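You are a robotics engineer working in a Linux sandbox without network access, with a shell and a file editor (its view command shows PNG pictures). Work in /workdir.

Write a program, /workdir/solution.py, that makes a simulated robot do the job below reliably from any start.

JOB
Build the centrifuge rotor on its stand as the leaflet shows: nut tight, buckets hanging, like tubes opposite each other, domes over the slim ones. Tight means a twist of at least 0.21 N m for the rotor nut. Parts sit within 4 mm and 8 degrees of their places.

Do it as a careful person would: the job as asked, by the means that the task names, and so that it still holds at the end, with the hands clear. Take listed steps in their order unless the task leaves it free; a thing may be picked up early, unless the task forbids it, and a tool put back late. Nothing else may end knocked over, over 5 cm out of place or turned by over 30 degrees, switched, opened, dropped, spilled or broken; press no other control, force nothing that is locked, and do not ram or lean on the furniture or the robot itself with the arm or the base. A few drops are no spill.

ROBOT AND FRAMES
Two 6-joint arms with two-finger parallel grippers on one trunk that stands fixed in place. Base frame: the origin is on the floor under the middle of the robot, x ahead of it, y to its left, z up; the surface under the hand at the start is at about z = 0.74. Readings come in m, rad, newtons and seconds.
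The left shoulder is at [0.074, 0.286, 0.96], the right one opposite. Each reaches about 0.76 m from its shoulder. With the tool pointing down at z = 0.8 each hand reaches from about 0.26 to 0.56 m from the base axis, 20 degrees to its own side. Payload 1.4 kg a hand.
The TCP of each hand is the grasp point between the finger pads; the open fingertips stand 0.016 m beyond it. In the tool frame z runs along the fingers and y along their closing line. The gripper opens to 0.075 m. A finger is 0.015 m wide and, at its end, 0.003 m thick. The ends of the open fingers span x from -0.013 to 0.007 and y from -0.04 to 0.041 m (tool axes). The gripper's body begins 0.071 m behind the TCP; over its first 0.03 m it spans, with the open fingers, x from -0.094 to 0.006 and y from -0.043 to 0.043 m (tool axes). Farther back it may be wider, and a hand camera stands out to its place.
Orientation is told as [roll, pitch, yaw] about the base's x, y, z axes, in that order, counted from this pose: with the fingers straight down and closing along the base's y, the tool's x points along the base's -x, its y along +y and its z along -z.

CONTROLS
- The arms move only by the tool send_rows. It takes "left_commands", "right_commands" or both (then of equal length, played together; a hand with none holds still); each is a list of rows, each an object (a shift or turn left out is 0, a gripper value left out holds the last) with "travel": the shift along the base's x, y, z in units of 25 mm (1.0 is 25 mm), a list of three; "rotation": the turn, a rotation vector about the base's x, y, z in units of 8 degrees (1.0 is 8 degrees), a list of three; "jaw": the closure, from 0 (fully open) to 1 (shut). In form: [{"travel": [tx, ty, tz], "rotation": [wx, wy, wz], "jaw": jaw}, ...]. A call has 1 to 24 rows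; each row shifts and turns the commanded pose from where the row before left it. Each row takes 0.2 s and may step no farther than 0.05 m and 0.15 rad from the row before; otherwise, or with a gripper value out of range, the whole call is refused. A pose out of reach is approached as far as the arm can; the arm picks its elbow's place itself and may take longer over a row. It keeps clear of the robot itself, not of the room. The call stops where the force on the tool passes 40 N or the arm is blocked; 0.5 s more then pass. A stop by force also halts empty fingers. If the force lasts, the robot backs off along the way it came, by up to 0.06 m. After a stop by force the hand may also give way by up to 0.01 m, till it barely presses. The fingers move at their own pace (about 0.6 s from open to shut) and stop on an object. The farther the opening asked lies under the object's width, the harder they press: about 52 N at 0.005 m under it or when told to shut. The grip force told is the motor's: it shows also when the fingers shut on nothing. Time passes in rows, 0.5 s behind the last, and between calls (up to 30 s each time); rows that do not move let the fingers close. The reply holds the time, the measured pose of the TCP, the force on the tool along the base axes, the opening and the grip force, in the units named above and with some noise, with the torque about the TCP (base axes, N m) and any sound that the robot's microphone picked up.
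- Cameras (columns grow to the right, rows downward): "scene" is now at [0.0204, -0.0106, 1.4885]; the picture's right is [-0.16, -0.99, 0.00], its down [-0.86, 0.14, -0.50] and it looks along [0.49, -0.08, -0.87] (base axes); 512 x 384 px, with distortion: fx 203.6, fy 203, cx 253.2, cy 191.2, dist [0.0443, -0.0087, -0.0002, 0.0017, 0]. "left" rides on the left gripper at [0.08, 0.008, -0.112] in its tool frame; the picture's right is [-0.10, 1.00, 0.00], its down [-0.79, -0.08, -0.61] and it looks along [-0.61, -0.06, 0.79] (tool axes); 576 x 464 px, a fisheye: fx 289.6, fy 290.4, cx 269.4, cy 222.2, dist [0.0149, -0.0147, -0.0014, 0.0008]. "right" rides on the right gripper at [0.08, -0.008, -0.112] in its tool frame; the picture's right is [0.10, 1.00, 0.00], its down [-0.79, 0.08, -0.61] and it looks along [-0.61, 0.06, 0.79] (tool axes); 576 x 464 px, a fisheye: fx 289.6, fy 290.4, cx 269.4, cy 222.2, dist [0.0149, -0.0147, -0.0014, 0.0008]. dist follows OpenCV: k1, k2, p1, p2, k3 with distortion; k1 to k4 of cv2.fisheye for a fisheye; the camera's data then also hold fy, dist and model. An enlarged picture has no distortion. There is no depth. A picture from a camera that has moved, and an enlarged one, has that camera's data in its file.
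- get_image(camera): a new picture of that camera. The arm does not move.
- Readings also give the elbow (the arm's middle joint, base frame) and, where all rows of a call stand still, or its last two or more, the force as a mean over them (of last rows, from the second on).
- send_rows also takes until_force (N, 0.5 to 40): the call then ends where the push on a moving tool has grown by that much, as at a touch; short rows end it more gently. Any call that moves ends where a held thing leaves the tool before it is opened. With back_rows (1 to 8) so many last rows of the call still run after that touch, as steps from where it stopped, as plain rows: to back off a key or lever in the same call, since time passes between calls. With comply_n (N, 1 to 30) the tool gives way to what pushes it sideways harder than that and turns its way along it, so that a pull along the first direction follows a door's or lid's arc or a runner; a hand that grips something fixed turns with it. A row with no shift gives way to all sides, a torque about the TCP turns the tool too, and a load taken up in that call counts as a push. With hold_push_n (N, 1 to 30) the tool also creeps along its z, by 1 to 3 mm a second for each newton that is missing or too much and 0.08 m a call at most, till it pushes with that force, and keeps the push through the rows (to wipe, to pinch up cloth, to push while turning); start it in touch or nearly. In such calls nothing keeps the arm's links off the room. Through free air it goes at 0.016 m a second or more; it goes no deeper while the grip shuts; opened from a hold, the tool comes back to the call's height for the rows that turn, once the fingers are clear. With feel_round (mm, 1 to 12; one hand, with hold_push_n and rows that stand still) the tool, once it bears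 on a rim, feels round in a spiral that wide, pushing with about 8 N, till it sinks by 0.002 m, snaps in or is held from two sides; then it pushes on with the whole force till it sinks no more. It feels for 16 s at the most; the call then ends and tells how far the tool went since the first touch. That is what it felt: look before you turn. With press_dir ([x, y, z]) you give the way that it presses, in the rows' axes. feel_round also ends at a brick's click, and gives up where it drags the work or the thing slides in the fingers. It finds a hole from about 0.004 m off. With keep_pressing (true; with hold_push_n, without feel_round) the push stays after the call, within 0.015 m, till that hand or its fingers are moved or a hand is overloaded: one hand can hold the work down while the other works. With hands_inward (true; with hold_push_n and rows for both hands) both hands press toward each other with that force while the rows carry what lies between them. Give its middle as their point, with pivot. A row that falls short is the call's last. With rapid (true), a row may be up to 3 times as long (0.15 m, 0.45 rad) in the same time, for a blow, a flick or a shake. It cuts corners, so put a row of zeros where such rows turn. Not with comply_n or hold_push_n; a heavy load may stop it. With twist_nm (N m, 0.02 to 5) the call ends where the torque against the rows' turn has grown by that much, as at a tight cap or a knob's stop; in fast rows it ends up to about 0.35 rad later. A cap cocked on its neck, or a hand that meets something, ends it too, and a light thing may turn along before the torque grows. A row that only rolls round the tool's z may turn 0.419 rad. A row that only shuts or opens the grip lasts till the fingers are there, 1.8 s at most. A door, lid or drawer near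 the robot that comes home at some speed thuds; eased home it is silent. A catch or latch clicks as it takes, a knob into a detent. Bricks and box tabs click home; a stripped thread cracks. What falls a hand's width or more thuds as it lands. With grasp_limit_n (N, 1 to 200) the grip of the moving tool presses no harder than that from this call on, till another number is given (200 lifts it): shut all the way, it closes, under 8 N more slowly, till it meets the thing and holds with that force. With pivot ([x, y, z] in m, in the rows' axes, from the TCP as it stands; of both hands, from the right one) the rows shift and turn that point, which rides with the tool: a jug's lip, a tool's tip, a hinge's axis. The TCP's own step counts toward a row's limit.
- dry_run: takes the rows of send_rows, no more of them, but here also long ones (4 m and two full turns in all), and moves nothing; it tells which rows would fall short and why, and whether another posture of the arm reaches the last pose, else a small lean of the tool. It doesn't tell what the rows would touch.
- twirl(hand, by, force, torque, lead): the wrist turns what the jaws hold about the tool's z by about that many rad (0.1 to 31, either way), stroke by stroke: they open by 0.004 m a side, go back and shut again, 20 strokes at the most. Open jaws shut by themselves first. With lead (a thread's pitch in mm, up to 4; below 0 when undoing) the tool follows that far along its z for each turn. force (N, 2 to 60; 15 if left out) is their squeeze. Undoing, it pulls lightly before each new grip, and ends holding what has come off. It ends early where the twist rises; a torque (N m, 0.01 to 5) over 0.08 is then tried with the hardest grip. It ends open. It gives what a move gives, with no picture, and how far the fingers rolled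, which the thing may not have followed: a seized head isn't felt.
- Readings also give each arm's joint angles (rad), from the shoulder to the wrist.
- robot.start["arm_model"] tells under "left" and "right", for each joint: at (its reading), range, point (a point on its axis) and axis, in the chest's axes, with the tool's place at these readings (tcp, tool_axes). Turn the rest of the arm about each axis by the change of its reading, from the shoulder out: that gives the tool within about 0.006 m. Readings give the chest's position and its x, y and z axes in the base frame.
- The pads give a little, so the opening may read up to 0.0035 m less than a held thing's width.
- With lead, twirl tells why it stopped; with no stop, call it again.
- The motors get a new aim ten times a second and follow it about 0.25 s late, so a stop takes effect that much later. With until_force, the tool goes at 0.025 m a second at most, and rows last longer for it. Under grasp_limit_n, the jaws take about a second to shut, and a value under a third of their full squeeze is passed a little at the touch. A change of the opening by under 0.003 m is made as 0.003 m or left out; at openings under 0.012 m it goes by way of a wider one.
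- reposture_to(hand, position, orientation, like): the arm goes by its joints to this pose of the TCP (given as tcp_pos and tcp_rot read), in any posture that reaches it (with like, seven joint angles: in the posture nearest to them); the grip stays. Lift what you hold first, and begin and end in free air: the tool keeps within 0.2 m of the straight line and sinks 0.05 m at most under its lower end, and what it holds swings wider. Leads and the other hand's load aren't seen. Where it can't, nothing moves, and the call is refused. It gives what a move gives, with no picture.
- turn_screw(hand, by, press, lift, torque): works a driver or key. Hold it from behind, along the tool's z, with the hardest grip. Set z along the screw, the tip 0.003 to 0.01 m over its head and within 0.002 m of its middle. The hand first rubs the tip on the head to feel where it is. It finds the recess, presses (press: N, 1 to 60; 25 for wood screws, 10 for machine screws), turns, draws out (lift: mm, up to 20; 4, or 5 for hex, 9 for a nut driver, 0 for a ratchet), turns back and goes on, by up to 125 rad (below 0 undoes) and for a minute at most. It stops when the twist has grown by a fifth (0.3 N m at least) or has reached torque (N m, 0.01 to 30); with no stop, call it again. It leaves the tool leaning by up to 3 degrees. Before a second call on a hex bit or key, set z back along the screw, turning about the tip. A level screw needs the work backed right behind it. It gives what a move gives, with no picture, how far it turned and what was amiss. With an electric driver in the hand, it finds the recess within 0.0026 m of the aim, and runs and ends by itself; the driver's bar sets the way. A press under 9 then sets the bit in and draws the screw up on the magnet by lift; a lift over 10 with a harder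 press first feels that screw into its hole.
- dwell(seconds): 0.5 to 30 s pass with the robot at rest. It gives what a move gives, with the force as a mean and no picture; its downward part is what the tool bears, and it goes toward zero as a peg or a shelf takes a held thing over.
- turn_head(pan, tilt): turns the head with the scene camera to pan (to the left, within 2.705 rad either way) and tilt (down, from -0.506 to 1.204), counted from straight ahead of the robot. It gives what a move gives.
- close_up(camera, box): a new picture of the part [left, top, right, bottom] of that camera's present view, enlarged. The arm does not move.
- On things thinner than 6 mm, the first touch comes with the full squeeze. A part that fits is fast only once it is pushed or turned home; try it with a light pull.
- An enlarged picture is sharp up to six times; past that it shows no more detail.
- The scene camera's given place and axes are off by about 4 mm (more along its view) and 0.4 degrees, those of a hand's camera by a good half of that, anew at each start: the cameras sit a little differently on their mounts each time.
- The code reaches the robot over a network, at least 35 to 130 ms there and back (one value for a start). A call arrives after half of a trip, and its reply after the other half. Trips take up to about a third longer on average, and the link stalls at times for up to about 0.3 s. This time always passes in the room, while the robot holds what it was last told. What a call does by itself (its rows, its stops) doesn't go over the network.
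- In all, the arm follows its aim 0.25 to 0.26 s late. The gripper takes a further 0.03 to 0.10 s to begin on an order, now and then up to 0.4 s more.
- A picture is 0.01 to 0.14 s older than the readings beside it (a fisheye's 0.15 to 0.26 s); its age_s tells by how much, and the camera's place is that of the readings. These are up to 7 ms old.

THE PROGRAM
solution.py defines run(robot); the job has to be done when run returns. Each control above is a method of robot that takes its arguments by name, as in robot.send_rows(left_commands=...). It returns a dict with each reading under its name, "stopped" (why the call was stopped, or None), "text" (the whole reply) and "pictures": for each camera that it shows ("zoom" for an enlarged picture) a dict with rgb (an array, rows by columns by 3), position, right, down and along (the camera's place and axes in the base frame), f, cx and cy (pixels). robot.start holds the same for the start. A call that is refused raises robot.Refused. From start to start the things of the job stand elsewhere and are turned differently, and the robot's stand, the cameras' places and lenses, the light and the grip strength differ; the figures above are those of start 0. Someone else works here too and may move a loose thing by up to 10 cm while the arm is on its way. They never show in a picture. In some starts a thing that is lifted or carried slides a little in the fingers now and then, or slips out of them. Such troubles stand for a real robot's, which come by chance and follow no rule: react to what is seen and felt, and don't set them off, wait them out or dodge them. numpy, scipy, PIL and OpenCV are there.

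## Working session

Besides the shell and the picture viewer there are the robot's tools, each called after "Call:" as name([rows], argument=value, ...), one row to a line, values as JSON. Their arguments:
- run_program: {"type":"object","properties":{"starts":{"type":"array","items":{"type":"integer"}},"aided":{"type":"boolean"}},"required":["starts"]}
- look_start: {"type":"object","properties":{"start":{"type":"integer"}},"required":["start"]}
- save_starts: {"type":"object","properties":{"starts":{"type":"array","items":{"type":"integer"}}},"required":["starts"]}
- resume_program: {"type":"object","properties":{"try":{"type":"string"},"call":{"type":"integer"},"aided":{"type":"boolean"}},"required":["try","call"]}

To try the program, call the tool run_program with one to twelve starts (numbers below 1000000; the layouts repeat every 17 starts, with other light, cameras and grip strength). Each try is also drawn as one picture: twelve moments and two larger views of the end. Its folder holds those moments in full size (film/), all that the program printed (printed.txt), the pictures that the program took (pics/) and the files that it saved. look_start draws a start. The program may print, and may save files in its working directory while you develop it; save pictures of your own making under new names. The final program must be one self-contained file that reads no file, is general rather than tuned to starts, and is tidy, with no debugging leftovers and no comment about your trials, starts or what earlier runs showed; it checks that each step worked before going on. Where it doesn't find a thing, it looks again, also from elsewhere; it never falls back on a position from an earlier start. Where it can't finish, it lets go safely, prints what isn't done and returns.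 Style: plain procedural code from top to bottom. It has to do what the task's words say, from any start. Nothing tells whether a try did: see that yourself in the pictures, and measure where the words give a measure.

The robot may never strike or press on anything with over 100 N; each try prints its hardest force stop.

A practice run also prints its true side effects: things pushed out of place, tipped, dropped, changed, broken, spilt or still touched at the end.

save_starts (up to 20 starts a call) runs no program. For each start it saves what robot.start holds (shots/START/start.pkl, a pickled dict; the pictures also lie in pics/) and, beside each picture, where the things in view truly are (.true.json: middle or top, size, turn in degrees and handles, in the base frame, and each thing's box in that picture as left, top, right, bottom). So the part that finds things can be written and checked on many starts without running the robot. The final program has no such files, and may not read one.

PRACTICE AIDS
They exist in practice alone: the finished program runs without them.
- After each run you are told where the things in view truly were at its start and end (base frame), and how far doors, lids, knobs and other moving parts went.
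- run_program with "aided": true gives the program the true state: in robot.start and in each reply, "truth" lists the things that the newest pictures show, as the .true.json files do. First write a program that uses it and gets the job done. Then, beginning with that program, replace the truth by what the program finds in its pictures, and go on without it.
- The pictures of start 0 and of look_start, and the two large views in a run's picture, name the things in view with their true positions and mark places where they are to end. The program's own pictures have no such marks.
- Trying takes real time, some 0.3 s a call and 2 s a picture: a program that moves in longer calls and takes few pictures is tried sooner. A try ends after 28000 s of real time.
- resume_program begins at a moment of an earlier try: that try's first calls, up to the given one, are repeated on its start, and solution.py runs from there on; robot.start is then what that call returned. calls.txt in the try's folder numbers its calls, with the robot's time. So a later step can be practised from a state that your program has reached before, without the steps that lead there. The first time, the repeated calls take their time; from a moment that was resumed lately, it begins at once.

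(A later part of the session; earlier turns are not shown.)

```bash
cd /workdir; cat src/a_base.py src/b_shapes.py
```

```text
"""Builds the swing-out rotor on its stand, guided by the two hand cameras."""
import time

import cv2
import numpy as np
from scipy.linalg import block_diag
from scipy.spatial.transform import Rotation

MM = 0.001
DEG = np.pi / 180
TABLE = 0.74
UP = np.array([0.0, 0.0, 1.0])
FINGERS_DOWN = np.diag([-1.0, 1.0, -1.0])
ON_ITS_SIDE = np.array([[0.0, 0, 1], [0, 1, 0], [-1, 0, 0]])  # the axes of a part that lies with its top along x
SIGN = {'left': 1, 'right': -1}
OVERHEAD = 0.022  # room kept over things on the way
TIGHT = 0.38  # N m on the nut: well over what is asked, well under what turns the stand
MATCH = 0.45  # share of a thing's edges that a picture must show for the thing to count as seen

# The robot, its last readings, the things it knows of and their joint covariance.
world = {}


# ---------------------------------------------------------------- poses

def rotation(vector):
    return Rotation.from_rotvec(vector).as_matrix()


def frame(position, axes=np.eye(3)):
    """A 4 x 4 pose, or a stack of them."""
    position, axes = np.asarray(position, float), np.asarray(axes)
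    pose = np.zeros(np.broadcast_shapes(position.shape[:-1], axes.shape[:-2]) + (4, 4))
    pose[..., :3, :3], pose[..., :3, 3], pose[..., 3, 3] = axes, position, 1
    return pose


def turned(angle):
    return rotation(np.multiply.outer(angle, UP))


def tool_axes(tilt, heading):
    """Fingers leaning from straight down toward the heading, closing on a level line."""
    return turned(heading) @ rotation(np.multiply.outer(tilt, [0, -1, 0])) @ FINGERS_DOWN


def nudged(pose, twist):
    """The pose shifted by twist[:3] and turned about its own origin by twist[3:]."""
    return frame(pose[:3, 3] + twist[:3], rotation(twist[3:]) @ pose[:3, :3])


def twist_between(start, goal):
    turn = Rotation.from_matrix(goal[:3, :3] @ start[:3, :3].T).as_rotvec()
    return np.r_[goal[:3, 3] - start[:3, 3], turn]


def raised(pose, height):
    return frame(pose[..., :3, 3] + height * UP, pose[..., :3, :3])


def placed(pose, points):
    return points @ np.swapaxes(pose[..., :3, :3], -1, -2) + pose[..., None, :3, 3]


def yaw_of(pose):
    return np.arctan2(pose[1, 0] - pose[0, 1], pose[0, 0] + pose[1, 1])


def heading_of(pose):
    """The heading of a tool pose, told by its closing line."""
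    return np.arctan2(-pose[0, 1], pose[1, 1])


def unit(vectors):
    return vectors / np.maximum(np.linalg.norm(vectors, axis=-1, keepdims=True), 1e-12)


def wrapped(angle, period=2 * np.pi):
    return (angle + period / 2) % period - period / 2


# ---------------------------------------------------------------- the arms

def outward(side, point):
    return np.arctan2(point[1] - 0.3 * SIGN[side], point[0] - 0.06)


def distance_from(side, pose):
    return np.hypot(pose[0, 3] - 0.06, pose[1, 3] - 0.3 * SIGN[side])


def posture(side, pose):
    """Points and axes of the six joints at a tool pose, and the room left to the arm's limits (about rad)."""
    upper, fore = 0.264, 0.2523
    base = np.array([0.06, 0.3 * SIGN[side], 0.96])
    along = pose[..., :3, 2]
    wrist = pose[..., :3, 3] - 0.044 * pose[..., :3, 0] - 0.1663 * along
    out = unit((wrist - base) * [1, 1, 0])
    across = np.cross(UP, out)
    sideways = (along * across).sum(-1)
    drop = unit(along - sideways[..., None] * across)
    shoulder, knuckle = base + 0.02 * out, wrist - 0.074 * drop
    far, high = ((knuckle - shoulder) * out).sum(-1), (knuckle - shoulder)[..., 2]
    span = np.hypot(far, high)
    bend = np.arccos(np.clip((span ** 2 - upper ** 2 - fore ** 2) / (2 * upper * fore), -1, 1))
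    lean = np.arctan2(far, high) - np.arctan2(fore * np.sin(bend), upper + fore * np.cos(bend))
    elbow = shoulder + upper * (np.sin(lean)[..., None] * out + np.cos(lean)[..., None] * UP)
    pitch = np.arctan2((drop * out).sum(-1), drop[..., 2]) % (2 * np.pi) - lean - bend - 0.2402
    swing = np.cross(across, drop)
    roll = np.arccos(np.clip((swing * pose[..., :3, 0]).sum(-1), -1, 1))
    camera = pose[..., :3, 3] + 0.087 * pose[..., :3, 0] - 0.121 * along
    off_trunk = np.maximum(camera[..., 0] - 0.177, camera[..., 2] - 0.878)
    room = np.min([8 * (0.51 - span), 15 * off_trunk, 2.9 - bend, 1.53 + lean, 1.53 - abs(pitch),
                   1.5 - np.arcsin(np.minimum(abs(sideways), 1)), 2.05 - roll], axis=0)
    return [base, shoulder, elbow, knuckle, wrist, wrist], [UP, across, across, across, swing, along], room


# Spread of what parts the true tool from its readings: joint offsets, sag under gravity, shift and
# turn of the arm's base, of the tool, and a rest that belongs to the present posture alone.
ARM_SPREAD = np.r_[np.array([1, 1, 1, 3, 1.5, 2]) * DEG, [0.025] * 3,
                   np.repeat([20 * MM, 0.4 * DEG, 3 * MM, 0.5 * DEG, 1.0 * MM, 0.15 * DEG], 3)]
ARM_SIZE = len(ARM_SPREAD)
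ARM_SLOT = {'left': slice(0, ARM_SIZE), 'right': slice(ARM_SIZE, 2 * ARM_SIZE)}


def error_basis(side, reading):
    """How each of an arm's error terms moves the tool at this reading (6 x ARM_SIZE)."""
    points, axes, _ = posture(side, reading)
    turns = np.array([np.r_[np.cross(axis, reading[:3, 3] - point), axis]
                      for point, axis in zip(points + points[:1] * 3, axes + list(np.eye(3)))]).T
    sag = -turns[:, 1:4] * turns[2, 1:4]
    return np.hstack([turns[:, :6], sag, np.eye(6, 3), turns[:, 6:], np.kron(np.eye(2), reading[:3, :3]), np.eye(6)])


def arm_covariance(side):
    """Before any picture: the error terms may be large, but together they shift the tool by little."""
    cov = np.diag(ARM_SPREAD ** 2)
    shift = error_basis(side, frame([0.38, 0.2 * SIGN[side], 0.92], tool_axes(0.3, 0)))[:3]
    return cov - cov @ shift.T @ np.linalg.solve(shift @ cov @ shift.T + (7 * MM) ** 2 * np.eye(3), shift @ cov)


def true_pose(side, reading):
    return nudged(reading, error_basis(side, reading) @ world['errors'][ARM_SLOT[side]])


def reading_for(side, pose):
    """The reading at which the tool truly has this pose."""
    reading = pose
    for _ in range(4):
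        reading = nudged(reading, twist_between(true_pose(side, reading), pose))
    return reading


def note(reply):
    world['reply'] = reply
    for side in SIGN:
        axes = Rotation.from_euler('xyz', reply[side + '_tcp_rot']).as_matrix() @ FINGERS_DOWN
        world['reading'][side] = frame(reply[side + '_tcp_pos'] + axes @ world['bias'][side], axes)


def tool_now(side):
    return true_pose(side, world['reading'][side])


def opening(side):
    return world['reply'][side + '_grip_width']


# ---------------------------------------------------------------- shapes of the parts (mm, from the foot's middle)

def line(start, end, gap=3.5):
    """Points on a straight edge, each followed by its direction."""
    start, end = np.array(start, float), np.array(end, float)
    count = max(2, round(np.linalg.norm(end - start) / gap))
    share = 0.06 + 0.88 * (np.arange(count) + 0.5) / count
    return np.c_[(start + share[:, None] * (end - start)) * MM, np.tile(unit(end - start), (count, 1))]


def ring(radius, height, gap=3.5):
    angle = np.linspace(0, 2 * np.pi, max(12, round(2 * np.pi * radius / gap)), endpoint=False)
    x, y = np.cos(angle), np.sin(angle)
    return np.c_[radius * MM * x, radius * MM * y, height * MM + 0 * x, -y, x, 0 * x]


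def outline(eye, radius, foot, top, gap=3.5):
    """The two sides of an upright cylinder as the eye sees them."""
    sides = [np.zeros((0, 6))]
    for sign in (1, -1) if np.hypot(*eye[:2]) > 1.3 * radius * MM else ():
        angle = np.arctan2(eye[1], eye[0]) + sign * np.arccos(radius * MM / np.hypot(*eye[:2]))
        rim = radius * np.array([np.cos(angle), np.sin(angle), 0])
        sides.append(line(rim + foot * UP, rim + top * UP, gap))
    return np.vstack(sides)


def moved(pose, edges):
    return np.c_[placed(pose, edges[:, :3]), edges[:, 3:] @ pose[:3, :3].T]


def copies(edges, matrices):
    return np.vstack([moved(frame([0, 0, 0], matrix), np.vstack(edges)) for matrix in matrices])


def patch(toward, sideways, heights):
    """Points (toward the camera, sideways, up) where a part is tried for its colour."""
    return np.array([[x, y, z] for x in toward for y in sideways for z in heights]) * MM


def shape(radius, height, edges, walls, boxes=(), keys=(), period=0, marks=(), clear=None, pins=()):
    """walls: upright cylinders (radius, foot, top). boxes: pairs of opposite corners. pins: poses of trunnion pins.

    keys are the edges that tell the part's turn, which repeats with the period.
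    marks pair a colour with points that have it; the clear points do not have the first of these colours.
    """
    return dict(radius=radius * MM, height=height * MM, edges=np.vstack(edges), walls=np.reshape(walls, (-1, 3)) * MM,
                boxes=np.sort(np.reshape(boxes, (-1, 2, 3)), axis=1) * MM, keys=np.reshape(keys, (-1, 6)),
                period=period, marks=marks, clear=clear, pins=pins)


QUARTERS = [turned(k * np.pi / 2) for k in range(4)]
EIGHTHS = QUARTERS + [quarter @ np.diag([1, -1, 1]) for quarter in QUARTERS]


def stand_shape():
    square = [line([8, 8, 85], [8, 8, 109.5], 2), line([8, -8, 109.5], [8, 8, 109.5], 2),
              line([8, -8, 84.8], [8, 8, 84.8], 2), line([6, -6, 112.7], [6, 6, 112.7], 2)]
    return shape(59.5, 129, [ring(59.5, 0.3, 6), ring(59.5, 19.2, 6), ring(17.9, 19.5), ring(17.8, 84.7)],
                 [(59.5, 0, 19.2), (17.9, 19.5, 84.7), (4, 113, 128.5)],
                 [[-8, -8, 85], [8, 8, 109.5], [-6, -6, 109.5], [6, 6, 112.7]], copies(square, QUARTERS), np.pi / 2,
                 [('teal', np.r_[patch([-12, 12], [-52, -40, 40, 52], [20]), patch([35, 50], [-20, 0, 20], [20])])],
                 np.r_[patch([0], [-70, 70], [10]), patch([70], [0], [0])])


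def yoke_shape():
    inner, outer, top = 28.1, 36.65, 17.7
    arm = []
    for y in (inner, outer):
        arm += [line([outer, y, top], [65.8, y, top], 6), line([outer, y, 0], [91.7, y, 0], 6),
                line([69.3, y, 7.8], [80.3, y, 7.8], 5), line([69.3, y, 7.8], [69.3, y, 14]), line([80.3, y, 7.8], [80.3, y, 14]),
                line([84, y, top], [91.7, y, top]), line([91.7, y, 0], [91.7, y, top], 6)]
    arm += [line([x, inner, z], [x, outer, z]) for x, z in ((91.7, top), (91.7, 0), (84, top), (65.8, top))]
    arm += [line([outer, 0, z], [outer, inner, z], 6) for z in (0, top)] + [line([8.3, 0, 29.8], [8.3, 8.3, 29.8])]
    blocks = np.array([[[start, inner, 0], [end, outer, z]] for start, end, z in
                       ((outer, 66, top), (66, 69.3, 14), (69.3, 80.3, 7.8), (80.3, 84, 14), (84, 91.7, top))])
    boxes = np.vstack([[[[-outer, -outer, 0], [outer, outer, top]]]] + [blocks @ matrix.T for matrix in EIGHTHS])
    return shape(99, 30, [ring(20.9, 29.8)], [(20.9, top, 29.8)], boxes, copies(arm, EIGHTHS), np.pi / 2,
                 [('slate', np.r_[ring(34, 18, 12), ring(18, 30, 9)][:, :3])], ring(115, 0, 40)[:, :3])


def bucket_shape():
    pins = [frame([0, 0, 67.75 * MM], rotation([turn, 0, 0])) for turn in (-np.pi / 2, np.pi / 2)]
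    keys = np.vstack([moved(pin, np.r_[ring(4, 39, 1.3), ring(4.6, 26.9, 1.8), ring(8.8, 24.7, 3)]) for pin in pins])
    return shape(24.9, 87.8, [ring(24.9, 87.8, 5), ring(23, 87.8, 1.8), ring(23.7, 3.3, 3)], [(24.9, 6, 87.8), (22, 0, 6)],
                 [[-3.7, -38.5, 64], [3.7, 38.5, 71.5]], keys, np.pi,
                 [('shade', ring(16, 88, 8)[:, :3]), ('grey', patch([22], [-14, 0, 14], [10, 30, 50]))],
                 ring(30, 88, 14)[:, :3], pins)


def adapter_shape(bore, colour):
    marks = np.r_[patch([15], [-15, 0, 15], [6, 30, 55, 80]), ring(19, 95, 15)[:, :3]]
    return shape(21.2, 94.7, [ring(21.25, 94.7), ring(bore, 94.7), ring(20.2, 0.5)], [(21.2, 3, 94.7)], marks=[(colour, marks)],
                 clear=np.r_[patch([0], [-28, 28], [15, 80]), patch([30], [0], [0]), patch([-30], [0], [95])])


def tube_shape(cap, body, colour):
    return shape(cap, 117.3, [ring(cap, 117.3, 2.5), ring(cap, 106.6, 2.5)], [(cap, 106.6, 117.3), (body, 20, 106.6)],
                 marks=[(colour, np.r_[ring(0.6 * cap, 117), ring(0.6 * cap, 111)][:, :3]),
                        ('orange', patch([22], [-25, -12, 0, 12, 25], [30, 50]))],
                 clear=np.r_[patch([0], [-cap - 6, cap + 6], [113]), patch([body], [0], [85, 95]), patch([-cap - 8], [0], [120])])


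def nut_shape():
    return shape(15.4, 18.9, [ring(15.45, 18.9, 2), ring(15.4, 4.7, 2), ring(4.2, 18.9, 2)], [(15.35, 4.7, 18.9)],
                 marks=[('red', ring(11, 17)[:, :3])], clear=ring(25, 11, 12)[:, :3])


def dome_shape():
    return shape(28.6, 60.2, [ring(28.6, 1.2), ring(28.6, 8.3), ring(25.5, 55.8, 8), ring(21.9, 60.2)], [(28.6, 1, 8.3), (25.5, 8.3, 56)],
                 marks=[('smoke', np.r_[ring(18, 58, 9)[:, :3], patch([18], [-14, 0, 14], [20, 35])])],
                 clear=np.r_[patch([0], [-33, 33], [20, 50]), patch([36], [0], [0]), patch([-34], [0], [58])])


# A finger from the tip back: tool z, tool x of the edge away from the camera, thickness.
FINGER = np.array([[16, -4.5, 2.5], [0, -17, 4.9], [-10, -23, 6.8], [-20, -30, 10], [-30, -36, 14.5],
                   [-40, -43, 18.6], [-50, -53, 23.5]])


def fingers_shape():
    """The outline of the wide-open fingers as their own camera sees it, in the tool frame."""
    inner = [[x, 37.5, z] for z, x, _ in FINGER[:6]]
    outer = [[6, 37.5 + thickness, z] for z, _, thickness in FINGER[:6]]
    edges = [line(a, b, 2) for path in (inner, outer) for a, b in zip(path, path[1:])]
    return shape(0, 0, [copies(edges, EIGHTHS[::4])], [])


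SHAPES = {'fingers': fingers_shape(), 'stand': stand_shape(), 'yoke': yoke_shape(), 'nut': nut_shape(),
          'bucket': bucket_shape(), 'dome': dome_shape(),
          'yellow adapter': adapter_shape(10.25, 'yellow'), 'blue adapter': adapter_shape(16.4, 'blue'),
          'slim tube': tube_shape(10.7, 7.9, 'yellow'), 'wide tube': tube_shape(17.05, 13.85, 'blue')}
COUNTS = {'stand': 1, 'blue adapter': 2, 'yellow adapter': 2, 'yoke': 1, 'dome': 2, 'nut': 1, 'bucket': 4,
          'wide tube': 2, 'slim tube': 2}
TOPPLING = ['blue adapter', 'yellow adapter', 'dome', 'bucket', 'wide tube', 'slim tube']  # parts that may come to lie on their side

# Least and most (brightness, red over green, blue over green), as logarithms against the table's own colour.
COLOURS = {'teal': ((-2, -0.7, 0.08), (0.3, -0.29, 0.29)), 'blue': ((-2.5, -1, 0.26), (0.2, -0.12, 1)),
           'yellow': ((-2, 0.03, -2.5), (0.4, 0.27, -0.38)), 'red': ((-2, 0.45, -0.22), (0.3, 2.5, 0.3)),
           'orange': ((-2, 0.3, -1.2), (0.2, 0.95, -0.24)),
           'slate': ((-1.6, -0.11, 0.055), (-0.15, 0.01, 0.24)), 'smoke': ((-1.2, -0.28, 0.05), (0.1, -0.1, 0.22)),
           'shade': ((-2.5, -0.11, 0.035), (-0.3, 0.03, 0.22)), 'grey': ((-0.9, -0.06, -0.04), (-0.03, 0.03, 0.05))}
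```

```bash
cd /workdir; sed -n 1,290p src/c_vision.py
```

```text
# ---------------------------------------------------------------- what is known of the things

def add_thing(kind, pose, spread, hand=None):
    """Starts to track a thing. Its pose is in the base frame, or in the tool's while a hand has it."""
    size = len(world['cov'])
    world['cov'] = np.pad(world['cov'], (0, 6))
    thing = dict(SHAPES[kind], kind=kind, slot=slice(size, size + 6), mounted=False, keyed=False)
    world['things'].append(thing)
    set_pose(thing, pose, spread, hand)
    return thing


def set_pose(thing, pose, spread, hand=None):
    """Forgets where a thing was, and expects it within the spread of this pose."""
    world['cov'][thing['slot']] = world['cov'][:, thing['slot']] = 0
    thing.update(pose=pose, hand=hand, match=None, doubt=np.zeros(6))
    doubt(thing, spread)


def doubt(thing, spread):
    """Allows for a thing having moved: (sideways, up, tilt, turn) in mm and degrees."""
    sideways, up, tilt, turn = spread
    sigma = np.array([sideways * MM, sideways * MM, up * MM, tilt * DEG, tilt * DEG, turn * DEG])
    thing['doubt'] = np.hypot(thing['doubt'], sigma)
    world['cov'][thing['slot'], thing['slot']] += own_covariance(thing, sigma)


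def own_covariance(thing, sigma):
    axes = np.kron(np.eye(2), thing['pose'][:3, :3] if thing['hand'] else np.eye(3))
    return axes * sigma ** 2 @ axes.T


def forget(thing):
    world['things'] = [other for other in world['things'] if other is not thing]


def known(thing):
    return any(other is thing for other in world['things'])


def of_kind(kind, mounted=None):
    return [thing for thing in world['things'] if thing['kind'] == kind and mounted in (None, thing['mounted'])]


def lacking(kind):
    return len(of_kind(kind)) < COUNTS[kind]


def loose(thing):
    return not thing['hand'] and not thing['mounted']


def lying(thing):
    return not thing['hand'] and abs(thing['pose'][2, 2]) < 0.5


def snapshot():
    return world['errors'].copy(), world['cov'].copy(), [(thing, dict(thing)) for thing in world['things']]


def restore(state):
    world.update(errors=state[0], cov=state[1], things=[thing for thing, _ in state[2]])
    for thing, contents in state[2]:
        thing.update(contents)


def pose_of(thing, tool):
    return tool @ thing['pose'] if thing['hand'] else thing['pose']


def loosen_arm(side, reading):
    """Lets the posture's own error fade as the arm moves on."""
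    step = twist_between(world['looked from'][side], reading)
    kept = np.exp(-0.02 - np.linalg.norm(step[:3]) / 0.25 - np.linalg.norm(step[3:]) / 1.2) ** 0.5
    rest = np.arange(ARM_SLOT[side].stop - 6, ARM_SLOT[side].stop)
    world['errors'][rest] *= kept
    world['cov'][rest] *= kept
    world['cov'][:, rest] *= kept
    world['cov'][rest, rest] += (1 - kept ** 2) * ARM_SPREAD[-6:] ** 2
    world['looked from'][side] = reading
    for thing in world['things']:
        if not thing['hand']:
            world['cov'][thing['slot'], thing['slot']] += np.diag([1, 1, 0.1, 0, 0, 0]) * (1 - kept) * MM ** 2


# ---------------------------------------------------------------- pictures

def camera_pose(picture):
    axes = np.c_[picture['right'], picture['down'], picture['along']]
    return frame(picture['position'], Rotation.from_matrix(axes).as_matrix())


def project(picture, camera, points):
    """Pixels of points; those behind the camera land far outside the picture."""
    x, y, z = np.moveaxis((points - camera[:3, 3]) @ camera[:3, :3], -1, 0)
    if 'dist' in picture:
        radius = np.maximum(np.hypot(x, y), 1e-9)
        angle = np.arctan2(radius, z)
        scale = angle * np.polyval(np.r_[picture['dist'][::-1], 1], np.minimum(angle, 1.2) ** 2) / radius
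    else:
        scale = 1 / np.maximum(z, 1e-4)
    return np.stack([picture['f'] * x * scale + picture['cx'], picture.get('fy', picture['f']) * y * scale + picture['cy']], -1)


def lookup(image, pixels):
    return cv2.remap(image, pixels.astype(np.float32), None, cv2.INTER_LINEAR)


def free_of_gripper(side, picture):
    """1 where the picture shows the room, 0 on the own gripper and in the lens's dark corners."""
    rows, columns = picture['rgb'].shape[:2]
    free = np.zeros((rows, columns), np.uint8)
    free[3:-3, 3:-3] = 1
    if 'dist' in picture:
        y, x = np.ogrid[:rows, :columns]
        free[np.hypot(x - picture['cx'], y - picture['cy']) > 1.03 * picture['f']] = 0
    half = opening(side) / MM / 2
    slices = [[[[x, sign * y, z] for x in (far - 1.5, 7) for y in (half - 1, half + thickness + 1.5)]
               for z, far, thickness in np.vstack([FINGER[0] + [1, 0, 0], FINGER[1:], [-70, -80, 16]])] for sign in (1, -1)]
    solids = [a + b for finger in slices for a, b in zip(finger, finger[1:])]
    solids += [[[x, y, z] for x in (-94, 8) for y in (-50, 0, 50) for z in (-58, -110)]]
    for solid in solids:
        pixels = project(picture, world['mount'][side], placed(world['fingers'][side]['pose'], np.array(solid) * MM))
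        cv2.fillConvexPoly(free, cv2.convexHull(np.clip(pixels, -9000, 9000).round().astype(np.int32)), 0)
    return free.astype(np.float32)


def prepare(side, picture):
    """Adds the tool's reading, the gradients and the fields of edge direction at three blurs."""
    picture = dict(picture, side=side, reading=camera_pose(picture) @ np.linalg.inv(world['mount'][side]))
    picture['smooth'] = cv2.GaussianBlur(picture['rgb'].astype(np.float32), (0, 0), 1.0)
    level = cv2.blur(cv2.blur(picture['smooth'].mean(2), (15, 15)), (15, 15))[..., None] + 20
    gx, gy = (cv2.Sobel(picture['smooth'], cv2.CV_32F, dx, 1 - dx, scale=1 / 8) / level for dx in (1, 0))
    picture.update(gx=gx, gy=gy, free=free_of_gripper(side, picture))
    gx, gy = gx - cv2.blur(gx, (13, 13)), gy - cv2.blur(gy, (13, 13))
    xx, xy, yy = (cv2.transform(a * b, np.ones((1, 3))) for a, b in ((gx, gx), (gx, gy), (gy, gy)))
    strength = np.sqrt(xx + yy) + 1e-6
    weight = (strength / (cv2.dilate(strength, np.ones((7, 7))) + 0.012)) ** 3
    if not world['fingers'][side]['doubt'].any():
        weight *= picture['free']
    field = np.dstack([xx - yy, 2 * xy]) * (weight / strength ** 2)[..., None]
    picture['fields'] = [cv2.GaussianBlur(field, (0, 0), blur) * np.hypot(1, blur) for blur in (4, 2, 0.8)]
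    return picture


def viewpoint(picture):
    """The true poses of the tool and its camera, as far as they are known."""
    tool = true_pose(picture['side'], picture['reading'])
    return tool, tool @ world['mount'][picture['side']]


def hidden(points, eye, thing, pose):
    """Which points the thing's solids hide from the eye."""
    inside = 0.5 * MM
    start = (points - pose[:3, 3]) @ pose[:3, :3]
    ray = (eye - points) @ pose[:3, :3] + 1e-9
    radius, foot, top = thing['walls'].T[:, :, None]
    a, b = (ray[:, :2] ** 2).sum(1), (start[:, :2] * ray[:, :2]).sum(1)
    half = np.sqrt(np.maximum(b * b - a * ((start[:, :2] ** 2).sum(1) - (radius - inside) ** 2), 0))
    levels = np.sort([(foot + inside - start[:, 2]) / ray[:, 2], (top - inside - start[:, 2]) / ray[:, 2]], axis=0)
    behind = np.maximum((-b - half) / a, levels[0]).clip(0) < np.minimum((half - b) / a, levels[1]).clip(None, 1)
    low, high = (thing['boxes'][:, None, 0] + inside - start) / ray, (thing['boxes'][:, None, 1] - inside - start) / ray
    boxed = np.minimum(low, high).max(2).clip(0) < np.maximum(low, high).min(2).clip(None, 1)
    return behind.any(0) | boxed.any(0)


def contour(thing, pose, eye, keys_only):
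    """A thing's own edges and the outlines of its walls, without those that it hides itself."""
    local = (eye - pose[:3, 3]) @ pose[:3, :3]
    pins = [moved(pin, outline((local - pin[:3, 3]) @ pin[:3, :3], 4.55, 27, 38.5, 1.2)) for pin in thing['pins']]
    edges = np.vstack([thing['keys']] + pins)
    if not keys_only:
        keys = [edges[::2 if pins else 1]] if thing['keyed'] else []
        edges = np.vstack([thing['edges']] + [outline(local, *wall) for wall in thing['walls'] / MM] + keys)
    return edges[~hidden(placed(pose, edges[:, :3]), eye, thing, pose)]


def visible_edges(picture, thing, keys_only=False):
    tool, camera = viewpoint(picture)
    pose, eye = pose_of(thing, tool), camera[:3, 3]
    edges = contour(thing, pose, eye, keys_only)
    points = placed(pose, edges[:, :3])
    pixels = project(picture, camera, points)
    shown = lookup(picture['free'], pixels[None])[0] > 0.9
    if thing['kind'] == 'fingers':
        shown = ((pixels > 3) & (pixels < np.array(picture['free'].shape[::-1]) - 3)).all(1) & (opening(picture['side']) > 0.0745)
    if thing['kind'].endswith('tube') and not thing['hand'] and not lying(thing):
        shown &= points[:, 2] > TABLE + 0.065
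    for other in world['things']:
        if other['slot'] != thing['slot'] and other['hand'] in (None, picture['side']) and shown.any():
            shown[shown] = ~hidden(points[shown], eye, other, pose_of(other, tool))
    return edges[shown]


def linearised(picture, thing, edges):
    """Pixels and normals of a thing's edges, and how the pixels move with the thing and with the arm's errors."""
    tool, camera = viewpoint(picture)
    pose = pose_of(thing, tool)
    points = placed(pose, edges[:, :3])
    pixels = project(picture, camera, points)
    slope = np.stack([project(picture, camera, points + step) - pixels for step in 1e-5 * np.eye(3)], 1) / 1e-5
    normals = unit(np.einsum('nk,nkp->np', edges[:, 3:] @ pose[:3, :3].T, slope))[:, ::-1] * [1, -1]
    slope = slope.transpose(0, 2, 1)
    own = np.concatenate([slope, np.cross((points - pose[:3, 3])[:, None], slope)], 2)
    if thing['hand']:
        return pixels, normals, own @ np.kron(np.eye(2), tool[:3, :3]), np.zeros((len(edges), 2, ARM_SIZE))
    arm = -np.concatenate([slope, np.cross((points - tool[:3, 3])[:, None], slope)], 2)
    return pixels, normals, own, arm @ error_basis(picture['side'], picture['reading'])


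def facing(normals):
    """Edge directions in the form of the picture's fields."""
    return np.c_[normals[:, 0] ** 2 - normals[:, 1] ** 2, 2 * normals[:, 0] * normals[:, 1]].astype(np.float32)


def best_shift(picture, pixels, normals, slopes, covariance):
    """Searches widely for the change of state that lays the edges best on the picture's."""
    rng = np.random.default_rng(0)
    some = rng.permutation(len(pixels))[:240]
    pixels, normals, slopes = pixels[some], normals[some], slopes[some]
    variance, axes = np.linalg.eigh(covariance)
    root = axes * np.sqrt(variance.clip(0))
    _, sizes, modes = np.linalg.svd(np.einsum('np,npk->nk', normals, slopes) @ root / np.sqrt(len(some)), full_matrices=False)
    modes = root @ modes[:6][sizes[:6] > 0.5].T
    if not modes.size:
        return np.zeros(len(root))
    moves = (slopes @ modes).astype(np.float32)
    tries = rng.normal(size=(1500, modes.shape[1])) * rng.uniform(0.3, 1.4, (1500, 1))
    for level, jitter in ((0, 3.0), (0, 2.0), (1, 1.2), (2, 0.6), (2, 0)):
        found = lookup(picture['fields'][level], pixels + np.tensordot(tries.astype(np.float32), moves, (1, 2)))
        score = found.reshape(len(tries), -1) @ facing(normals).ravel() / len(some) - 0.004 * (tries ** 2).sum(1)
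        best = tries[np.argsort(-score)[:25]]
        tries = np.repeat(best, 16, 0)
        tries = np.vstack([best, tries + rng.normal(size=tries.shape) * np.minimum(jitter / sizes[:modes.shape[1]], 0.6)])
    return modes @ tries[0]


def gradients(picture, pixels, normals, steps):
    """The picture's gradient across and along each edge, at these steps along its normal."""
    probes = pixels[:, None] + normals[:, None] * steps[:, None]
    gx, gy = lookup(picture['gx'], probes), lookup(picture['gy'], probes)
    nx, ny = normals.T[:, :, None, None]
    return np.linalg.norm(gx * nx + gy * ny, axis=2), np.linalg.norm(gy * nx - gx * ny, axis=2)


def edge_offsets(picture, pixels, normals, window):
    """How far along each normal the picture has a fitting edge, and whether it has one."""
    steps = np.arange(-np.ceil(window) - 0.5, np.ceil(window) + 0.6, 0.5)
    across, along = gradients(picture, pixels, normals, steps)
    before, here, after = across[:, :-2], across[:, 1:-1], across[:, 2:]
    peaks = (here > before) & (here >= after) & (here > 2.2 * along[:, 1:-1]) & (here > 0.012)
    score = peaks * np.sqrt(here) * np.exp(-0.5 * (steps[1:-1] / (0.6 * window)) ** 2)
    best = np.arange(len(pixels)), score.argmax(1)
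    between = (before[best] - after[best]) / np.minimum(before[best] - 2 * here[best] + after[best], -1e-9)
    return steps[1:-1][best[1]] + 0.25 * between.clip(-1, 1), score[best] > 0


def shift_state(before, change):
    errors, poses = before
    world['errors'] = errors + change[:len(errors)]
    for thing, pose in poses:
        thing['pose'] = nudged(pose, change[thing['slot']])


def in_view(picture, things):
    views = [(thing, visible_edges(picture, thing)) for thing in things if thing['hand'] in (None, picture['side'])]
    return [(thing, edges) for thing, edges in views if len(edges) >= 16]


def fit(picture, things):
    """Lays the things' edges on the picture's: an iterated Kalman step on their poses and the arm's errors.

    Each thing's 'match' becomes the share of its edges that were found, or None if it is not in view.
    """
    arm, cov = ARM_SLOT[picture['side']], world['cov']
    before = world['errors'].copy(), [(thing, thing['pose']) for thing in world['things']]
    change = np.zeros(len(cov))
    views = in_view(picture, things)
    steady = [(thing, edges) for thing, edges in views if not thing['hand'] and not thing['doubt'].any()]
    if steady:
        parts = [linearised(picture, thing, edges) for thing, edges in steady]
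        slopes = [np.zeros((len(part[0]), 2, len(cov))) for part in parts]
        for (thing, _), part, slope in zip(steady, parts, slopes):
            slope[..., thing['slot']], slope[..., arm] = part[2:]
        change = best_shift(picture, np.vstack([p[0] for p in parts]), np.vstack([p[1] for p in parts]), np.vstack(slopes), cov)
        shift_state(before, change)
    for thing, edges in views:
        if thing['doubt'].any():
            spread = own_covariance(thing, thing['doubt'])
            change[thing['slot']] += best_shift(picture, *linearised(picture, thing, edges)[:3], spread)
```

```bash
cd /workdir; sed -n 290,530p src/c_vision.py
```

```text
            change[thing['slot']] += best_shift(picture, *linearised(picture, thing, edges)[:3], spread)
    shift_state(before, change)
    for thing in things:
        thing['match'] = None
    views = in_view(picture, [thing for thing, _ in views])
    for window in (4, 3, 2, 2, 2, 1.5):
        information, pull = np.zeros_like(cov), np.zeros(len(cov))
        for thing, edges in views:
            pixels, normals, own, by_arm = linearised(picture, thing, edges)
            slope = np.einsum('np,npk->nk', normals, np.concatenate([own, by_arm], 2))
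            per_mm = np.linalg.norm(slope[:, :3], axis=1) * MM
            scale = max(1, 0.35 * np.median(per_mm))
            offsets, found = edge_offsets(picture, pixels, normals, window * scale)
            thing['match'] = np.mean(found & (abs(offsets) < 1.5 * scale))
            if window < 3 and thing['match'] < MATCH:
                continue
            weight = found / (1 + (2.5 * offsets / window / scale) ** 2) / (0.4 ** 2 + (0.15 * per_mm) ** 2) / (1 + len(edges) / 30)
            slots = np.r_[thing['slot'], arm]
            information[np.ix_(slots, slots)] += slope.T * weight @ slope
            pull[slots] += slope.T @ (weight * offsets)
        after = np.linalg.solve(np.eye(len(cov)) + cov @ information, cov)
        change = after @ (pull + information @ change)
        shift_state(before, change)
    world['cov'] = (after + after.T) / 2
    for thing, _ in views:
        if thing['match'] >= MATCH:
            thing['doubt'] = np.zeros(6)


def key_score(picture, thing, edges, slack):
    """How well a thing's keys lie on the picture's edges when all may shift together by the slack (pixels)."""
    shifts = np.stack(np.meshgrid(*[np.arange(-slack, slack + 1)] * 2), -1).reshape(-1, 1, 2)
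    pixels, normals, _, _ = linearised(picture, thing, edges)
    return (lookup(picture['fields'][2], pixels + shifts) * facing(normals)).sum((1, 2)).max()


def pin_score(picture, thing, edges, slack):
    """The same for the faint pins, which count only for what they show beyond the plain wall below them."""
    strengths = []
    for drop in (0, 22, 34):
        pixels, normals, _, _ = linearised(picture, thing, edges - np.r_[drop * MM * UP, 0, 0, 0])
        across, along = gradients(picture, pixels, normals, np.arange(-slack, slack + 1))
        strength = (across - 1.5 * along).max(1).clip(0)
        strengths.append(strength / (strength + 0.01))
    return (strengths[0] - np.maximum(*strengths[1:])).sum()


def find_turn(picture, thing, slack=2):
    """Tries the turns of a thing that has keys, finely round a known one, and takes the best if it stands out."""
    angles = np.arange(-30, 31) * DEG if thing['keyed'] else np.arange(0, thing['period'], 2.5 * DEG)
    trials = [dict(thing, pose=thing['pose'] @ frame([0, 0, 0], turned(angle))) for angle in angles]
    views = [(trial, visible_edges(picture, trial, keys_only=True)) for trial in trials]
    score = pin_score if thing['pins'] else key_score
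    scores = np.array([score(picture, *view, slack) / np.sqrt(len(view[1])) if len(view[1]) > 8 else 0 for view in views])
    others = scores[abs(wrapped(angles - angles[scores.argmax()], thing['period'])) > 14 * DEG]
    if scores.max() > (max(1.3 * others.max(), 1.2) if thing['pins'] else 0):
        thing.update(pose=trials[scores.argmax()]['pose'], keyed=True)
        doubt(thing, (0, 0, 0, 2 + slack / 2))


def colour_masks(picture):
    """For each colour, where the picture has it outside the things that are known."""
    tool, camera = viewpoint(picture)
    table = np.stack(np.meshgrid(np.arange(0.3, 0.6, 0.01), np.arange(-0.5, 0.45, 0.01), [TABLE]), -1)[:, :, 0]
    pixels = project(picture, camera, table)
    shades = lookup(picture['smooth'], pixels)[lookup(picture['free'], pixels) > 0.9]
    if len(shades) < 50:
        shades = picture['smooth'][picture['free'] > 0]
    white = np.median(shades[shades.sum(1) >= np.median(shades.sum(1))], axis=0)
    tint = np.log((picture['smooth'] + 8) / (white + 8)) @ np.float32([[1 / 3, 1, 0], [1 / 3, -1, -1], [1 / 3, 0, 1]])
    return {name: cv2.inRange(tint, *limits) / np.float32(255) * picture['free'] for name, limits in COLOURS.items()}


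def unexplained(picture):
    tool, camera = viewpoint(picture)
    left = picture['free'].copy()
    for thing in world['things']:
        if seen(thing) and thing['hand'] in (None, picture['side']):
            for radius, foot, top in thing['walls'] / MM:
                rims = np.r_[ring(radius, foot), ring(radius, top)][:, :3]
                pixels = project(picture, camera, placed(pose_of(thing, tool), rims))
                cv2.fillConvexPoly(left, cv2.convexHull(np.clip(pixels, -9000, 9000).round().astype(np.int32)), 0)
    return left


def colour_score(picture, masks, left, part, places):
    """How well the colours agree with the part standing at each of the places: 1 at best."""
    camera = viewpoint(picture)[1]
    poses = frame(places, turned(np.arctan2(*(camera[:3, 3] - places).T[1::-1])))
    shares = [lookup(masks[colour] * left, project(picture, camera, placed(poses, points))).mean(1)
              for colour, points in part['marks'] + [(part['marks'][0][0], part['clear'])]]
    return np.minimum(shares[0], 2 * shares[-2]) - 0.8 * shares[-1]


def room_for(kind, places):
    """Whether a part could stand at each of the places without overlapping a known one."""
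    free = np.ones(len(places), bool)
    for other in world['things']:
        if loose(other) and not lying(other):
            least = min(SHAPES[kind]['radius'], 0.04) + min(other['radius'], 0.04) - 6 * MM
            free &= np.linalg.norm(places[:, :2] - other['pose'][:2, 3], axis=1) > least
    return free


def likely_places(picture, masks, left, kind):
    """Places on the table where the colours speak for a thing of this kind, the best first."""
    part, camera = SHAPES[kind], viewpoint(picture)[1]
    colour, points = part['marks'][0]
    foot = TABLE + (4 * MM if kind.endswith('tube') else 0)
    places = np.stack(np.meshgrid(np.arange(0.2, 0.78, 0.005), np.arange(-0.64, 0.55, 0.005), [foot]), -1).reshape(-1, 3)
    places = places[(np.linalg.norm(places - camera[:3, 3], axis=1) < 0.55) & room_for(kind, places)]
    pixels = project(picture, camera, places + points[:, 2].mean() * UP)
    places = places[lookup(cv2.blur(masks[colour] * left, (25, 25)), pixels[None])[0] > 0.05]
    score = colour_score(picture, masks, left, part, places) if len(places) else np.zeros(1)
    best = []
    while len(best) < 5 and score.max() > 0.6:
        best.append(places[score.argmax()])
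        score[np.linalg.norm(places - best[-1], axis=1) < 0.03] = 0
    return best


def discover(picture):
    """Looks for the things that are still missing, by colour, and keeps those whose edges fit."""
    masks = colour_masks(picture)
    for kind in COUNTS:
        left = unexplained(picture)
        for place in likely_places(picture, masks, left, kind) if lacking(kind) else []:
            if not lacking(kind) or not room_for(kind, place[None])[0]:
                continue
            before = snapshot()
            thing = add_thing(kind, frame(place), (5, 0.5, 1.5, 0) if kind.endswith('tube') else (5, 0.2, 0.1, 0))
            world['cov'][thing['slot'], thing['slot']] += own_covariance(thing, np.array([0.05, 0.05, 0, 0, 0, 0]))
            if kind == 'yoke':
                find_turn(picture, thing, slack=6)
            fit(picture, [thing])
            place = thing['pose'][None, :3, 3]
            if (thing['match'] or 0) > MATCH + 0.1 and colour_score(picture, masks, left, thing, place)[0] > 0.6:
                left = unexplained(picture)
            else:
                restore(before)


def colour_spots(picture, kind):
    """Places at the height of a lying part's axis where its colour shows on no known thing, the best first."""
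    part, camera = SHAPES[kind], viewpoint(picture)[1]
    grid = np.stack(np.meshgrid(np.arange(0.2, 0.7, 0.004), np.arange(-0.64, 0.55, 0.004), [TABLE + part['radius']]), -1)[:, :, 0]
    mask = colour_masks(picture)[part['marks'][0][0]] * unexplained(picture)
    share = cv2.GaussianBlur(lookup(mask, project(picture, camera, grid)), (0, 0), 0.6 * part['radius'] / 0.004)
    share[np.linalg.norm(grid - camera[:3, 3], axis=2) > 0.45] = 0
    best = []
    while len(best) < 3 and share.max() > 0.3:
        best.append(grid.reshape(-1, 3)[share.argmax()])
        share[np.linalg.norm(grid - best[-1], axis=2) < 0.05] = 0
    return best


def ways_to_rest(kind, eye, spot):
    """A part's poses, lying in every direction or standing, at which the eye sees its colour at the spot."""
    height = SHAPES[kind]['marks'][0][1][:, 2].mean()
    level = frame(spot, turned(np.arange(16) * np.pi / 8) @ ON_ITS_SIDE) @ frame(-height * UP)
    foot = spot + (eye - spot) * (TABLE + height - spot[2]) / (eye - spot)[2] - height * UP
    return [*level] if kind.endswith('tube') else [*level, frame(foot)]


def identify(picture, kind, poses, spread):
    """Tries a part in each of the poses and keeps the one with the most edges in its favour, if that fits well."""
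    before = snapshot()
    outcomes = [(12, before, None)]
    for pose in poses:
        thing = add_thing(kind, pose, spread)
        fit(picture, [thing])
        if (thing['match'] or 0) > MATCH + 0.1:
            outcomes.append(((thing['match'] - 0.5) * len(visible_edges(picture, thing)), snapshot(), thing))
        restore(before)
    _, best, thing = max(outcomes, key=lambda outcome: outcome[0])
    restore(best)
    return thing


def look(side, focus=None, radius=0.075):
    """Takes a picture, of everything or enlarged on a ball round the focus, and fits the known things to it."""
    time.sleep(0.3)
    lens, camera = world['lens'][side], tool_now(side) @ world['mount'][side]
    half = np.inf if focus is None else lens['f'] * np.arctan(radius / np.linalg.norm(focus - camera[:3, 3]))
    if half > 190:
        picture = world['robot'].get_image(camera=side)['pictures'][side]
    else:
        middle = np.clip(project(lens, camera, focus), half, lens['size'] - half)
        picture = world['robot'].close_up(camera=side, box=np.r_[middle - half, middle + half].tolist())['pictures']['zoom']
    if world['fingers'][side]['doubt'].any():
        fit(prepare(side, picture), [world['fingers'][side]])
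    picture = prepare(side, picture)
    world['bias'][side] += 0.15 * (np.linalg.inv(world['reading'][side]) @ picture['reading'])[:3, 3]
    world['reading'][side] = picture['reading']
    loosen_arm(side, picture['reading'])
    fit(picture, world['things'])
    return picture


def look_again(picture, thing, spread):
    """Searches a picture more widely for a thing that fits it poorly, and keeps the better fit."""
    before, match = snapshot(), thing['match'] or 0
    if match < 0.62:
        doubt(thing, spread)
        fit(picture, [thing])
        if (thing['match'] or 0) < max(match + 0.1, MATCH + 0.1):
            restore(before)


def look_at(side, thing, spread):
    """An enlarged look at one thing, which may have moved by the spread."""
    picture = look(side, point_on(thing, 700 * thing['height']), max(0.08, 1.15 * thing['radius']))
    look_again(picture, thing, spread)
    return picture


def missed(thing):
    """Whether the last picture should have shown a thing and did not."""
    return thing['match'] is not None and thing['match'] < MATCH


def seen(thing):
    return thing['match'] is not None and thing['match'] >= MATCH


def point_on(thing, height):
    """The point of a thing's axis at this height (mm) over its foot."""
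    pose = tool_now(thing['hand']) @ thing['pose'] if thing['hand'] else thing['pose']
    return pose[:3, 3] + height * MM * pose[:3, 2]


def resting_pose(thing):
    """A thing's pose without its turn about its own axis and without a slight lean, kept true at its top."""
    axes = turned(np.arctan2(*thing['pose'][1::-1, 2])) @ ON_ITS_SIDE if lying(thing) else np.eye(3)
    return frame(point_on(thing, 1000 * thing['height']) - thing['height'] * axes[:, 2], axes)
```

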